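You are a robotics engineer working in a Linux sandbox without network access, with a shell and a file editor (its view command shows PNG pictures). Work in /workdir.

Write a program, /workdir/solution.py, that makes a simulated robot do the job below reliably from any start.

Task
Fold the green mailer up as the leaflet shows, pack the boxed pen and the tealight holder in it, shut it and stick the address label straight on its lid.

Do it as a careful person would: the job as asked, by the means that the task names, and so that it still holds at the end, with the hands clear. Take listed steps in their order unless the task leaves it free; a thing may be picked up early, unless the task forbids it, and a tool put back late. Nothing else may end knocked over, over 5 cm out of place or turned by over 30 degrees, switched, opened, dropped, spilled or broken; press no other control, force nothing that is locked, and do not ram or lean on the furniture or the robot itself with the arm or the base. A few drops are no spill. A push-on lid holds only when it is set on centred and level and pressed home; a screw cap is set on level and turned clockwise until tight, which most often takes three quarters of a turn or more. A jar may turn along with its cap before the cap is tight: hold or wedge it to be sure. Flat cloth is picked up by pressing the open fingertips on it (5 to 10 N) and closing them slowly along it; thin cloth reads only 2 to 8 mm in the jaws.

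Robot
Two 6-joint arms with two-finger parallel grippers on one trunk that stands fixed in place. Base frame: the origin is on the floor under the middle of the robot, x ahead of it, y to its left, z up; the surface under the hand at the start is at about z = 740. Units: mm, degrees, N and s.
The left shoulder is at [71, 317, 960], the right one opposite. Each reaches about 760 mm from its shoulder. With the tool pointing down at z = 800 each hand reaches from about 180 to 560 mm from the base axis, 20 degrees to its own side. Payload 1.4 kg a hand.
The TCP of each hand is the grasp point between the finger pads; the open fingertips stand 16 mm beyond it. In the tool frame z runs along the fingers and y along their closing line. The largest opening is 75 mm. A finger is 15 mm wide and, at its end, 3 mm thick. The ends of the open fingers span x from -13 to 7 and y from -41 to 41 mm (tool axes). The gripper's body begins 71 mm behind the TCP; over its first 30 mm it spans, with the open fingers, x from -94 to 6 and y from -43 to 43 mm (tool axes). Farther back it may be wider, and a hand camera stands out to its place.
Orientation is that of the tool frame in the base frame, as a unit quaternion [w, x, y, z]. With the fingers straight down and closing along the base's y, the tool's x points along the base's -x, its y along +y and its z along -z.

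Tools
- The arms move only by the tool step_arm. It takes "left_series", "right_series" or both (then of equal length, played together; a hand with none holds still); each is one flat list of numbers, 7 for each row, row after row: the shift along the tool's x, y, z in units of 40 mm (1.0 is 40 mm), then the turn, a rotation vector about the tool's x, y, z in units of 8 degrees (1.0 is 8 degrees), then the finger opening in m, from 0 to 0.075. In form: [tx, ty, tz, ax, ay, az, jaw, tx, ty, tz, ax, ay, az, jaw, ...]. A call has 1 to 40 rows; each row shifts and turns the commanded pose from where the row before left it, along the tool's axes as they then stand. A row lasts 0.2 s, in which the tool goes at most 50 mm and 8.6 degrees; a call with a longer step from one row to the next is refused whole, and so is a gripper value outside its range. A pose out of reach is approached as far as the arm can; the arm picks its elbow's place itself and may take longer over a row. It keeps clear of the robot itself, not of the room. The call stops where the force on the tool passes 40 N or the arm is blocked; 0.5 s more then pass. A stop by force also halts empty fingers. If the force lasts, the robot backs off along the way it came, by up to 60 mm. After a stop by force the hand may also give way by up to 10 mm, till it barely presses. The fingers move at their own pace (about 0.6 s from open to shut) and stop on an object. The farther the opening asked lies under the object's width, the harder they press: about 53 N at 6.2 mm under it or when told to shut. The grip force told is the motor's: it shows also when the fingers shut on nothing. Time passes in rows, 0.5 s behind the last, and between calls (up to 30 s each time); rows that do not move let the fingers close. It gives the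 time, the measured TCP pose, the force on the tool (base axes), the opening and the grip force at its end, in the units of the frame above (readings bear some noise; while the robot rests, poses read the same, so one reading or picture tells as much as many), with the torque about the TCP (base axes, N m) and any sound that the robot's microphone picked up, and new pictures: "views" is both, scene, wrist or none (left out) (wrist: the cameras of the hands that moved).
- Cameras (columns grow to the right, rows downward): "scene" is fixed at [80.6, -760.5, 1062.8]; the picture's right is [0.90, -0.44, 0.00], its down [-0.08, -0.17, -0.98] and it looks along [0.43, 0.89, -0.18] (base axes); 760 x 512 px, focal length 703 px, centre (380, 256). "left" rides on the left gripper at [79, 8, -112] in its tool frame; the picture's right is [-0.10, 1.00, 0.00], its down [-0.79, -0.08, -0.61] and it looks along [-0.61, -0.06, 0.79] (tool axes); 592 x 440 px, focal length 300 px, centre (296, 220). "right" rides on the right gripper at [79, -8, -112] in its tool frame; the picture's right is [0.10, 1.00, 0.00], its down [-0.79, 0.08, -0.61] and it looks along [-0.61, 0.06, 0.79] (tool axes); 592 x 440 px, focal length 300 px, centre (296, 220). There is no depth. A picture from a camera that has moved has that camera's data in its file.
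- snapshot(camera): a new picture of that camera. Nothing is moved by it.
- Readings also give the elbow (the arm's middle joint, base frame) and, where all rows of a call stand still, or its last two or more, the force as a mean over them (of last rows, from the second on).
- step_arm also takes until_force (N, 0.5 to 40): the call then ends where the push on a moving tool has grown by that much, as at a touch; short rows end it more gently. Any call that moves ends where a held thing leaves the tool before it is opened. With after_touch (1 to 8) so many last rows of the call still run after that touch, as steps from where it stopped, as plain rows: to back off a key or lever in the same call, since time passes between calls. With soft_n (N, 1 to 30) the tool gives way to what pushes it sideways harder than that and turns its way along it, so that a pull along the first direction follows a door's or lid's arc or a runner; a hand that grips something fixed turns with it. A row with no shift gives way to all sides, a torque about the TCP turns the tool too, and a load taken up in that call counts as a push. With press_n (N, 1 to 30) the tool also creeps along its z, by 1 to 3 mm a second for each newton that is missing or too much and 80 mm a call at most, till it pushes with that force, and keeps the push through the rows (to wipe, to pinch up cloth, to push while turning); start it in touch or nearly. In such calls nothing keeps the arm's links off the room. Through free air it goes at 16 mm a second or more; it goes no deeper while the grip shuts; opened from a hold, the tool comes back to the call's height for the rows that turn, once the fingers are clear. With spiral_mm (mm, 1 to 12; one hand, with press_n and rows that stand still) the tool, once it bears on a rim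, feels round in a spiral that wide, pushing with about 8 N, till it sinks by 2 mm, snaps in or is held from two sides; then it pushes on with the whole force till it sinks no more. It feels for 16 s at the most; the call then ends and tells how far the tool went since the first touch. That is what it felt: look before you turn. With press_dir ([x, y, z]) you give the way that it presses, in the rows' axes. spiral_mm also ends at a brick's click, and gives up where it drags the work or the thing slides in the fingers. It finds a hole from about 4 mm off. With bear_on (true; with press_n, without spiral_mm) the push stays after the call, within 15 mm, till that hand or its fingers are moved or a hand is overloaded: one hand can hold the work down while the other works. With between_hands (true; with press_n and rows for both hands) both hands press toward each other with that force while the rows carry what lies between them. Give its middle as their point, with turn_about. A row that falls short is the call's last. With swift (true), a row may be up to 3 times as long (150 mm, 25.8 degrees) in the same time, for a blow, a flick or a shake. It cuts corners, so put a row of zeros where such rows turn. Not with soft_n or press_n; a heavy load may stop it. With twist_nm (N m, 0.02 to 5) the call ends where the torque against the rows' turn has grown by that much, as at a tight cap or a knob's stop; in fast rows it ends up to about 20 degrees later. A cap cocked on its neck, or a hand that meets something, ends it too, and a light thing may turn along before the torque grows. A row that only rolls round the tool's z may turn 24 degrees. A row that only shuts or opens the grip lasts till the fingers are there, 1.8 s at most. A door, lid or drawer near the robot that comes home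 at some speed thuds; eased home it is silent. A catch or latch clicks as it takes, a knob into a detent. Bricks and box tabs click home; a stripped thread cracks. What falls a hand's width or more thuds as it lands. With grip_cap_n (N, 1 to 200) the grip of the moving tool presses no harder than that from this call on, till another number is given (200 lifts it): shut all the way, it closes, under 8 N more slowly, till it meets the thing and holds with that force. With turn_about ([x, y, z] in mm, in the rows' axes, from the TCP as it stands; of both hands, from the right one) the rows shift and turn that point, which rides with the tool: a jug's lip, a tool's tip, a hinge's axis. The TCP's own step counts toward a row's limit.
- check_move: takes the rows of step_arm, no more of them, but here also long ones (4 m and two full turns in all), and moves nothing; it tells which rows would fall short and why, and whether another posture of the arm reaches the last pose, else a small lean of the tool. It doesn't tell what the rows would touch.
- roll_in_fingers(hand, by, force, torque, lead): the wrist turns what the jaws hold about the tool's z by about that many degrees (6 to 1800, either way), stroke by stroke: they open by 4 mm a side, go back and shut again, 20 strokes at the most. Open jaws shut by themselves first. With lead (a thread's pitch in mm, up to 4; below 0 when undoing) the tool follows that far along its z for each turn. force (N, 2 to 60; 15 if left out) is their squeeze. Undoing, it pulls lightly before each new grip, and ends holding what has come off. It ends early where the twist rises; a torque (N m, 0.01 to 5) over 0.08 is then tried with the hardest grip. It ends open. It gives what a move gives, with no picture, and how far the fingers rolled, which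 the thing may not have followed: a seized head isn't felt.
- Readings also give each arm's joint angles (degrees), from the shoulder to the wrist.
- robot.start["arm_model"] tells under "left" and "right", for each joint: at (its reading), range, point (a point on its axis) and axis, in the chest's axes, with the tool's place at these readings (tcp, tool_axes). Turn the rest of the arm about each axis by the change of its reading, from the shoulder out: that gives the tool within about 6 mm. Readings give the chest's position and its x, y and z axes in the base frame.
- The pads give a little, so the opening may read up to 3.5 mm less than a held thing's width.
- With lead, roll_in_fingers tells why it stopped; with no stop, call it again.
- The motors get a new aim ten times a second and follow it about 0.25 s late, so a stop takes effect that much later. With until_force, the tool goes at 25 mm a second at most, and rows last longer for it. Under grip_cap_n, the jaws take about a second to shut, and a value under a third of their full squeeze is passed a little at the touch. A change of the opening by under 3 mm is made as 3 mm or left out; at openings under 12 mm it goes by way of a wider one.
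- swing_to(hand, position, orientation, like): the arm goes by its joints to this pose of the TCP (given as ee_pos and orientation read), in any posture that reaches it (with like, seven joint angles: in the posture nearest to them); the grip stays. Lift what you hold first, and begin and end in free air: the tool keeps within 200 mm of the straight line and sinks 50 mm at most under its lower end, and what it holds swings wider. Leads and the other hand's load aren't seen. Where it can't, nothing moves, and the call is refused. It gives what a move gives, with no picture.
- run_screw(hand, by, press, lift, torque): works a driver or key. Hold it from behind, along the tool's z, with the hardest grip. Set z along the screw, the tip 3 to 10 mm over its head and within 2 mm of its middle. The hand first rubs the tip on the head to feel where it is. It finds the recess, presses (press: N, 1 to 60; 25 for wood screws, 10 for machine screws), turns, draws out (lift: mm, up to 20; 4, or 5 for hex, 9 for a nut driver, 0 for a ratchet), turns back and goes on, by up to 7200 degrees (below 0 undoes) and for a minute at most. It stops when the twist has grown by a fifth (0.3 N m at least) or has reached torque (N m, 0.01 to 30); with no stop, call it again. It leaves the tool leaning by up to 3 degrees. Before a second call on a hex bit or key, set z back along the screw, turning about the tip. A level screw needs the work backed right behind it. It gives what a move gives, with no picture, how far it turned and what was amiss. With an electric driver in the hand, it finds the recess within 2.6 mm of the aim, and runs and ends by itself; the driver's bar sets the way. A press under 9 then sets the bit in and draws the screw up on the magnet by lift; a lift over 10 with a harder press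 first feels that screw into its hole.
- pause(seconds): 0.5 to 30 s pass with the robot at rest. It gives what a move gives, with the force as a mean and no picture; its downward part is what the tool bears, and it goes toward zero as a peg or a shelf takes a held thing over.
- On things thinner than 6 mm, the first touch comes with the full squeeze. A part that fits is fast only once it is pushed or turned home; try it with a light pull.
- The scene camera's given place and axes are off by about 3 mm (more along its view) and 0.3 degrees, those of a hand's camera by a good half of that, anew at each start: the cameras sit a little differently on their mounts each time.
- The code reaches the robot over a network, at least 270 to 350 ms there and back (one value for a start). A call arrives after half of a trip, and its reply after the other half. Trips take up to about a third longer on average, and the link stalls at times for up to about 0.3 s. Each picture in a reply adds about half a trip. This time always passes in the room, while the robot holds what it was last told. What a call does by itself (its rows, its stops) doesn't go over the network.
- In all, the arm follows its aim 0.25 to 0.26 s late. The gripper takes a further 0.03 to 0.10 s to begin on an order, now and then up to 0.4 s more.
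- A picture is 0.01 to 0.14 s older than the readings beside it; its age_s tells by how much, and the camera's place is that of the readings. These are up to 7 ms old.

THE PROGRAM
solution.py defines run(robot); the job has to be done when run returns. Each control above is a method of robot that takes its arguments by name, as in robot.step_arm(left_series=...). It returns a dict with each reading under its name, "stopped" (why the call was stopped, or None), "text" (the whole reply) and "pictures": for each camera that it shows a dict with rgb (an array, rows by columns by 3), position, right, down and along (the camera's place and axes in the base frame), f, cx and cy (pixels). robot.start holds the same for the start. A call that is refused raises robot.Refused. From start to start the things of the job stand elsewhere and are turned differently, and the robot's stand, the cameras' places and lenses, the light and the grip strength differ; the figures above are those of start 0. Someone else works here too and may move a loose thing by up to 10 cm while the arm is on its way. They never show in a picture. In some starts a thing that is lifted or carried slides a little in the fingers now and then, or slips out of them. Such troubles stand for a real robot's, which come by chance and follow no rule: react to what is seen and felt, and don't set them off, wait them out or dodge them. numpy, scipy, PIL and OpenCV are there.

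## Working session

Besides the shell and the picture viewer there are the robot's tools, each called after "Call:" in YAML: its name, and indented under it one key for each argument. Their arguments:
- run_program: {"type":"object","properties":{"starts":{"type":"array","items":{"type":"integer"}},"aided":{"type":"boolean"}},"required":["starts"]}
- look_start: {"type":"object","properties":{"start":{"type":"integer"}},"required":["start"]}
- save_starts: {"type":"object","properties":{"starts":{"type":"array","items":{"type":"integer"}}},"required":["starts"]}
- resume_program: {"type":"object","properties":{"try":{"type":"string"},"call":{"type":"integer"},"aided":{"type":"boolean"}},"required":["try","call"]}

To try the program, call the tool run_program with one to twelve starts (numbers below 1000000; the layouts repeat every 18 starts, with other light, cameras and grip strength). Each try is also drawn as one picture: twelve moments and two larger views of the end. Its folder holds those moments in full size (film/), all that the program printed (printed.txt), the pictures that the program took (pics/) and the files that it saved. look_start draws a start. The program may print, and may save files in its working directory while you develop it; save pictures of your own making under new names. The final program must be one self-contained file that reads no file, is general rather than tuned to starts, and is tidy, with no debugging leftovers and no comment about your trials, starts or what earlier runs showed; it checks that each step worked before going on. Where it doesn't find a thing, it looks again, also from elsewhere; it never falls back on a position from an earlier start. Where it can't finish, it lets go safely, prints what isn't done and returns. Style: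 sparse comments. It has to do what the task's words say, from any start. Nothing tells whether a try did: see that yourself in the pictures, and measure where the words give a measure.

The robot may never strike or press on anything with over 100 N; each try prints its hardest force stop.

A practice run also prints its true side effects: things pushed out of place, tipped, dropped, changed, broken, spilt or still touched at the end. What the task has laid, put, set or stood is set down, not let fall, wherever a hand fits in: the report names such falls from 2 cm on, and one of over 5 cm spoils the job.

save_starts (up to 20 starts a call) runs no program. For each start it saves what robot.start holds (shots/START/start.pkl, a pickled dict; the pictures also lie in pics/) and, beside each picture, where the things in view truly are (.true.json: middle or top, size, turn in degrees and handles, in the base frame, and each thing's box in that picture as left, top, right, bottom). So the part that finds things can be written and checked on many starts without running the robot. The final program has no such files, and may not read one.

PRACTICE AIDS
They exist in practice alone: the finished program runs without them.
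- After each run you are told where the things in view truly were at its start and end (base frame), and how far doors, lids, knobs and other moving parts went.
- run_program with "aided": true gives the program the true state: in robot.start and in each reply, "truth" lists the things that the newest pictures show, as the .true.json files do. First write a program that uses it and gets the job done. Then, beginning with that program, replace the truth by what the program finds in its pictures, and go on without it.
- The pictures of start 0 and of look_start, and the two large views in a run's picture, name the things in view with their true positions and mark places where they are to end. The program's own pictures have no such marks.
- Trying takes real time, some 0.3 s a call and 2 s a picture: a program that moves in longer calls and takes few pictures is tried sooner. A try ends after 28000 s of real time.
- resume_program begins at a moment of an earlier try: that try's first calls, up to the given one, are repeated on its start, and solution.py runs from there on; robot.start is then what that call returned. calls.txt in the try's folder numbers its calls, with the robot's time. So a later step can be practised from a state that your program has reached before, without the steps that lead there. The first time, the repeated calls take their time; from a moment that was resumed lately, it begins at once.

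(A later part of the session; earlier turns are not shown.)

```bash
cd /workdir && wc -l src/*.py exp/dev.py dry.py
```

```text
  121 src/00_head.py
  142 src/10_kin.py
  109 src/20_card.py
  268 src/30_sight.py
   84 src/34_desk.py
   81 src/36_things.py
  253 src/40_rig.py
   65 src/45_plan.py
   91 src/50_look.py
  172 src/60_walls.py
  173 src/65_sides.py
  112 src/70_pack.py
  103 src/75_shut.py
  115 src/80_label.py
   13 src/90_run.py
  103 exp/dev.py
   59 dry.py
 2064 total
```

```bash
cd /workdir && cat src/00_head.py src/10_kin.py src/20_card.py
```

```text
"""Folds the green mailer, packs the pen and the tealight holder, shuts it and labels it."""
import copy
import functools
import itertools
import re

import cv2
import numpy as np
from scipy import ndimage
from scipy.optimize import least_squares
from scipy.sparse.csgraph import dijkstra
from scipy.spatial.transform import Rotation

DESK = 740.0
UP, FREE = np.array([0.0, 0.0, 1.0]), np.zeros(3)


class Failed(Exception):
    pass


def vec(*a):
    return np.array(a, float)


def unit(v):
    return v / np.linalg.norm(v)


def wrap(a):
    return (a + 180.0) % 360.0 - 180.0


def cosd(a):
    return np.cos(np.radians(a))


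def sind(a):
    return np.sin(np.radians(a))


def atan2d(y, x):
    return np.degrees(np.arctan2(y, x))


def rx(a):
    c, s = cosd(a), sind(a)
    return np.array([[1, 0, 0], [0, c, -s], [0, s, c]])


def ry(a):
    c, s = cosd(a), sind(a)
    return np.array([[c, 0, s], [0, 1, 0], [-s, 0, c]])


def rz(a):
    c, s = cosd(a), sind(a)
    return np.array([[c, -s, 0], [s, c, 0], [0, 0, 1]])


def rot(v):
    return cv2.Rodrigues(np.radians(np.asarray(v, float)))[0]


def rotvec(R):
    w = vec(R[2, 1] - R[1, 2], R[0, 2] - R[2, 0], R[1, 0] - R[0, 1]) / 2
    s, c = np.linalg.norm(w), (np.trace(R) - 1) / 2
    if c < -0.9:
        return np.degrees(Rotation.from_matrix(R).as_rotvec())
    return w * atan2d(s, c) / max(s, 1e-12)


def pose(p=(0, 0, 0), R=np.eye(3)):
    T = np.eye(4)
    T[:3, :3], T[:3, 3] = R, p
    return T


def inv(T):
    return pose(-T[:3, :3].T @ T[:3, 3], T[:3, :3].T)


def apply(T, P):
    return np.asarray(P, float) @ T[:3, :3].T + T[:3, 3]


def shifted(T, d):
    return pose(T[:3, 3] + d, T[:3, :3])


def blend(A, B, s):
    turn = rot(s * rotvec(A[:3, :3].T @ B[:3, :3]))
    return pose(A[:3, 3] + s * (B[:3, 3] - A[:3, 3]), A[:3, :3] @ turn)


def apart(A, B):
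    return np.linalg.norm(A[:3, 3] - B[:3, 3]), np.linalg.norm(rotvec(A[:3, :3].T @ B[:3, :3]))


def turn_about(point, turn):
    R = rot(turn)
    return pose(point - R @ np.asarray(point, float), R)


def grid(*axes):
    return np.stack(np.meshgrid(*axes, indexing='ij'), -1).reshape(-1, len(axes)).astype(float)


def ramp(x, table):
    """The row for x in a table whose first column rises."""
    table = np.array(table, float)
    return [np.interp(x, table[:, 0], column) for column in table.T[1:]]


def lying(place, z=DESK):
    """The frame, or frames, of something at x, y and yaw."""
    x, y, yaw = np.moveaxis(np.asarray(place, float), -1, 0)
    T = np.zeros(x.shape + (4, 4)) + pose(UP * z)
    T[..., 0, 3], T[..., 1, 3], T[..., 1, 0], T[..., 0, 1] = x, y, sind(yaw), -sind(yaw)
    T[..., 0, 0] = T[..., 1, 1] = cosd(yaw)
    return T
# ---------------------------------------------------------------- arm geometry

DOWN = np.diag([-1.0, 1.0, -1.0])
SIDE = {'left': 1, 'right': -1}
SHOULDER_Z = 960.0
UPPER, FORE, FORE_BEND = 264.0, np.hypot(245.0, 60.0), atan2d(60.0, 245.0)
WRIST_TO_TCP = vec(44.0, 0.0, 166.3)
LIMITS = np.array([[-140, 140], [-88, 118], [14, 175], [-88, 88], [-88, 88], [-118, 118]], float)


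def arm_base(side):
    return vec(60.0, 300.0 * SIDE[side], SHOULDER_Z)


def chain(side, q):
    """Tool pose, and a point and the axis of each joint."""
    R0 = rz(q[0])
    p0 = arm_base(side)
    p1 = p0 + R0 @ vec(20, 0, 0)
    p2 = p1 + R0 @ ry(q[1]) @ vec(0, 0, UPPER)
    p3 = p2 + R0 @ ry(q[1] + q[2] - 90) @ vec(245, 0, 60)
    R3 = R0 @ ry(q[1] + q[2] + q[3] - 180)
    p4 = p3 + R3 @ vec(0, 0, -74)
    R4 = R3 @ rx(q[4])
    R = R4 @ rz(q[5]) @ DOWN
    axes = np.array([UP, R0[:, 1], R0[:, 1], R0[:, 1], R3[:, 0], R4[:, 2]])
    return pose(p4 + R @ WRIST_TO_TCP, R), np.array([p0, p1, p2, p3, p4, p4]), axes


def solve_arm(side, T):
    """Joint angles for tool poses, and the least margin (degrees or half millimetres) to any limit."""
    x, y, z = np.moveaxis(T[..., :3, 3] - T[..., :3, :3] @ WRIST_TO_TCP - arm_base(side), -1, 0)
    yaw, M = atan2d(y, x), np.moveaxis(T[..., :3, :3] @ DOWN, (-2, -1), (0, 1))
    ahead, beside = cosd(yaw) * M[0] + sind(yaw) * M[1], cosd(yaw) * M[1] - sind(yaw) * M[0]
    pitch, spin = atan2d(ahead[2], M[2, 2]), atan2d(beside[0], beside[1])
    roll = -np.degrees(np.arcsin(np.clip(beside[2], -1, 1)))
    r, h = np.hypot(x, y) - 20 + 74 * sind(pitch), z + 74 * cosd(pitch)
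    d = np.hypot(r, h)
    bend = np.degrees(np.arccos(np.clip((d * d - UPPER ** 2 - FORE ** 2) / (2 * UPPER * FORE), -1, 1)))
    shoulder = atan2d(r, h) - atan2d(FORE * sind(bend), UPPER + FORE * cosd(bend))
    elbow = bend + FORE_BEND
    q = np.stack([yaw, shoulder, elbow, pitch + 180 - shoulder - elbow, roll, spin], -1)
    slack = np.minimum(q - LIMITS[:, 0], LIMITS[:, 1] - q)
    slack[..., 2] = np.minimum(LIMITS[2, 1] - elbow, (UPPER + FORE - d) / 2)
    return q, slack.min(-1)


# Errors of the readings: joint offsets, give under gravity, tool offset, base offset.
ERROR_SPREAD = vec(2, 2, 2, 3, 2, 2, .001, .1, .15, .5, .6, .1, 4, 4, 4, .5, .5, .5, 9, 9, 6, .7, .7, .7)


def true_pose(side, q, error):
    T, points, axes = chain(side, q)
    masses = ((1, (points[1] + points[2]) / 2, 1.3), (2, (points[2] + points[3]) / 2, 1.0),
              (3, (points[3] + points[4]) / 2, 0.45), (4, points[4], 0.4), (5, apply(T, (-40, 0, -90)), 0.7))
    torque = np.zeros(6)
    for last, centre, mass in masses:
        lever = centre - points[:last + 1]
        torque[:last + 1] += (axes[:last + 1, 1] * lever[:, 0] - axes[:last + 1, 0] * lever[:, 1]) * mass * 0.00981
    base = pose(arm_base(side))
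    mount = base @ pose(error[18:21], rot(error[21:24])) @ inv(base)
    return mount @ chain(side, q + error[:6] + error[6:12] * torque)[0] @ pose(error[12:15], rot(error[15:18]))


def joints_for(side, T, error):
    """The joint readings at which the tool is truly at T, and their margin."""
    aim = T
    for _ in range(3):
        aim = aim @ inv(true_pose(side, solve_arm(side, aim)[0], error)) @ T
    return solve_arm(side, aim)


def read_pose(reply, side):
    w, x, y, z = reply[side + '_orientation']
    return pose(reply[side + '_ee_pos'], Rotation.from_quat([x, y, z, w]).as_matrix())


# ---------------------------------------------------------------- shape of a hand

TIP = vec(0.0, 0.0, 16.5)
# Cuts through a finger: z, its two ends in x, its thickness.
FINGER = np.array([[16, -6, 6, 3], [0, -19, 6, 5], [-13, -31, 6, 7.5], [-35, -55, 6, 17], [-52, -88, 6, 23],
                   [-68, -94, 6, 23]], float)


def finger_points(jaw, sign):
    points = []
    for z in np.arange(16, -70, -7.0):
        back, front, thick = (np.interp(-z, -FINGER[:, 0], FINGER[:, k]) for k in (1, 2, 3))
        for x in np.linspace(back, front, 2 + int((front - back) / 14)):
            points += [(x, sign * jaw / 2, z), (x, sign * (jaw / 2 + thick), z)]
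    return np.array(points)


def rod(a, b, radius):
    count = 2 + int(np.linalg.norm(np.subtract(a, b), axis=-1).max() / max(radius, 10) * 1.2)
    line = np.linspace(a, b, count, axis=-2)
    return np.concatenate([line, np.full(line.shape[:-1] + (1,), radius)], -1)


def moved(T, balls):
    P = balls[..., :3] @ np.swapaxes(T[..., :3, :3], -1, -2) + T[..., None, :3, 3]
    return np.concatenate([P, np.broadcast_to(balls[..., 3:], P.shape[:-1] + (1,))], -1)


def between(A, B):
    """The least gap between two sets of balls."""
    P, Q = A[..., :3], B[..., :3]
    squares = (P * P).sum(-1)[..., None] + (Q * Q).sum(-1)[..., None, :] - 2 * P @ np.swapaxes(Q, -1, -2)
    return (np.sqrt(np.abs(squares)) - A[..., 3:] - B[..., None, :, 3]).min((-1, -2))


@functools.lru_cache(None)
def hand_parts(side, jaw):
    """Fingers, body, wrist, boom and camera as rows of balls (x, y, z, radius) in the tool frame."""
    fingers = [finger_points(jaw, sign) for sign in (1, -1)]
    body = grid(np.linspace(-86, -4, 6), np.linspace(-38, 38, 6), [-80])
    body = np.vstack([body, grid([-72, -16], [-34, 34], [-102])])
    camera = (85, 8 * SIDE[side], -120)
    return [np.c_[f, np.zeros(len(f))] for f in fingers] + [
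        np.c_[body, np.full(len(body), 11.0)], rod((-44, 0, -112), (-44, 0, -175), 33),
        rod((-15, 2 * SIDE[side], -128), camera, 7), rod(camera, camera, 17)]


def arm_parts(side, T, jaw):
    """The same for a pose or a stack of poses, then the wrist's motors, the forearm and the upper arm."""
    q = solve_arm(side, T)[0]

    def toward(angle):
        return np.stack([sind(angle) * cosd(q[..., 0]), sind(angle) * sind(q[..., 0]), cosd(angle)], -1)

    slope, pitch = q[..., 1] + q[..., 2], q[..., 1:4].sum(-1) - 180
    wrist, shoulder = T[..., :3, 3] - T[..., :3, :3] @ WRIST_TO_TCP, arm_base(side) + 20 * toward(0 * pitch + 90)
    bend, elbow = wrist + 74 * toward(pitch), shoulder + UPPER * toward(q[..., 1])
    near, far = wrist + 50 * toward(pitch + 90), wrist + 72 * toward(pitch + 90)
    return [moved(T, part) for part in hand_parts(side, round(jaw))] + [
        rod(near, far, 36), rod(near, bend, 30), rod(wrist, bend, 38),
        rod(bend, elbow + 40 * toward(slope) + 60 * toward(slope - 90), 36), rod(elbow, shoulder, 46)]


def joined(parts):
    return np.concatenate(parts, -2)
# ---------------------------------------------------------------- the blank
# Mailer frame: u to the right, v to the lid, z up from the desk, origin in the middle of the base.

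CARD = 2.6
OUT = {'right': 1, 'left': -1}
OTHER = {'right': 'left', 'left': 'right'}
HALF_U, HALF_V, HEIGHT = 98.3, 59.0, 69.0
EAR_U, WING_U, LID = 94.8, 87.0, 114.5


class Panel:
    """A convex piece of card; the outline's last side is the crease to its parent."""

    def __init__(self, name, parent, outline, cut):
        self.name, self.parent = name, parent
        self.corners = np.c_[np.array(outline, float), np.full(len(outline), CARD / 2)]
        self.middle = self.corners.mean(0)
        sides = np.roll(self.corners, -1, 0) - self.corners
        normals = np.cross(sides, UP) / np.linalg.norm(sides, axis=1)[:, None]
        self.normals = normals * np.sign(((self.corners - self.middle) * normals).sum(1))[:, None]
        self.offsets = (self.normals * self.corners).sum(1)
        self.pivot, self.axis = self.corners[0], np.cross(UP, self.normals[-1])
        rim = []
        for k, side in enumerate(sides):
            length = np.linalg.norm(side)
            count = max(1, int(length / 5))
            rim += [np.r_[self.corners[k] + side * t, self.normals[k], cut[k] == 'c']
                    for t in (np.arange(count) + 0.5) / count if length > 8 and cut[k] != '-']
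        self.rim = np.array(rim)

    def outside(self, P):
        return (P @ self.normals.T - self.offsets).max(-1)


def make_panels():
    def both(half):
        return half + [(-u, v) for u, v in half[::-1]]

    # Sides are c: cut, f: fold, -: of no use to the eye.
    panels = [Panel('base', None, both([(HALF_U, -HALF_V), (HALF_U, HALF_V)]), 'ffff'),
              Panel('front', 'base', both([(EAR_U, -HALF_V), (EAR_U, -128.3), (12, -128.3)]), 'fc-cff'),
              Panel('back', 'base', both([(EAR_U, HALF_V), (EAR_U, 128)]), 'ffff'),
              Panel('lid', 'back', both([(WING_U, 128), (WING_U, 242.5)]), 'ffff'),
              Panel('tuck', 'lid', both([(82, 242.5), (82, 286), (79.4, 296), (72, 303.2), (62, 305.8)]), 'cccccccccf')]
    ear = [(EAR_U, 64), (149.7, 64), (149.7, 111), (124.6, 124.7), (EAR_U, 126)]
    wing = [(WING_U, 130), (92, 131), (110, 138), (131, 157), (146.5, 180), (146.5, 216), (WING_U, 236.7)]
    for side, s in OUT.items():
        def strip(near, near_v, far, far_v):
            return [(s * near, -near_v), (s * far, -far_v), (s * far, far_v), (s * near, near_v)]

        panels += [Panel(side + '_front_ear', 'front', [(s * u, -v) for u, v in ear], 'ccccf'),
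                   Panel(side + '_back_ear', 'back', [(s * u, v) for u, v in ear], 'ccccf'),
                   Panel(side + '_outer', 'base', strip(HALF_U, 60.6, 167.4, 60.6), 'cfcf'),
                   Panel(side + '_top', side + '_outer', strip(167.4, 56.6, 174, 56.6), '-f-f'),
                   Panel(side + '_inner', side + '_top', strip(174, 56.4, 241.3, 53.4), 'cccf'),
                   Panel(side + '_wing', 'lid', [(s * u, v) for u, v in wing], '-cccccf')]
    return panels


PANELS = make_panels()
INDEX = {p.name: k for k, p in enumerate(PANELS)}
FOLDS = [p.name for p in PANELS[1:]]
RIM = np.vstack([p.rim for p in PANELS])
RIM_PANEL = np.concatenate([np.full(len(p.rim), k) for k, p in enumerate(PANELS)])
CARRIES = np.eye(len(PANELS))
for _k, _panel in enumerate(PANELS[1:], 1):
    CARRIES[_k] += CARRIES[INDEX[_panel.parent]]


def panel_frames(M, angles):
    frames = [M]
    for panel, angle in zip(PANELS[1:], angles):
        frames.append(frames[INDEX[panel.parent]] @ turn_about(panel.pivot, panel.axis * angle))
    return frames


def shaped(**folds):
    return panel_frames(np.eye(4), [folds.get(name, 0.0) for name in FOLDS])


def folded(panel, **folds):
    """Takes a panel of the flat blank to where these folds bring it."""
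    return shaped(**folds)[INDEX[panel]]


def card_distance(frames, balls):
    """Distance of each ball from the nearest panel."""
    rows = []
    for panel, T in zip(PANELS, frames):
        P = apply(inv(T), balls[..., :3])
        rows.append(np.hypot(np.maximum(panel.outside(P), 0), P[..., 2] - CARD / 2))
    return np.min(rows, 0) - CARD / 2 - balls[..., 3]


def on_panels(frames, P, panel):
    F = np.array(frames)[panel]
    return np.einsum('nij,nj->ni', F[:, :3, :3], P) + F[:, :3, 3]


def card_hit(frames, eye, P):
    """For rays from the eye through the points P: how far along (1 is at P) they first meet card."""
    first = np.full(len(P), np.inf)
    for panel, T in zip(PANELS, frames):
        e, Q = apply(inv(T), eye), apply(inv(T), P)
        face = CARD if e[2] > CARD / 2 else 0.0
        t = (face - e[2]) / np.where(np.abs(Q[:, 2] - e[2]) < 1e-6, 1e-6, Q[:, 2] - e[2])
        hit = (t > 0) & (panel.outside(e + (Q - e) * t[:, None]) < 0)
        first[hit] = np.minimum(first[hit], t[hit])
    return first
```

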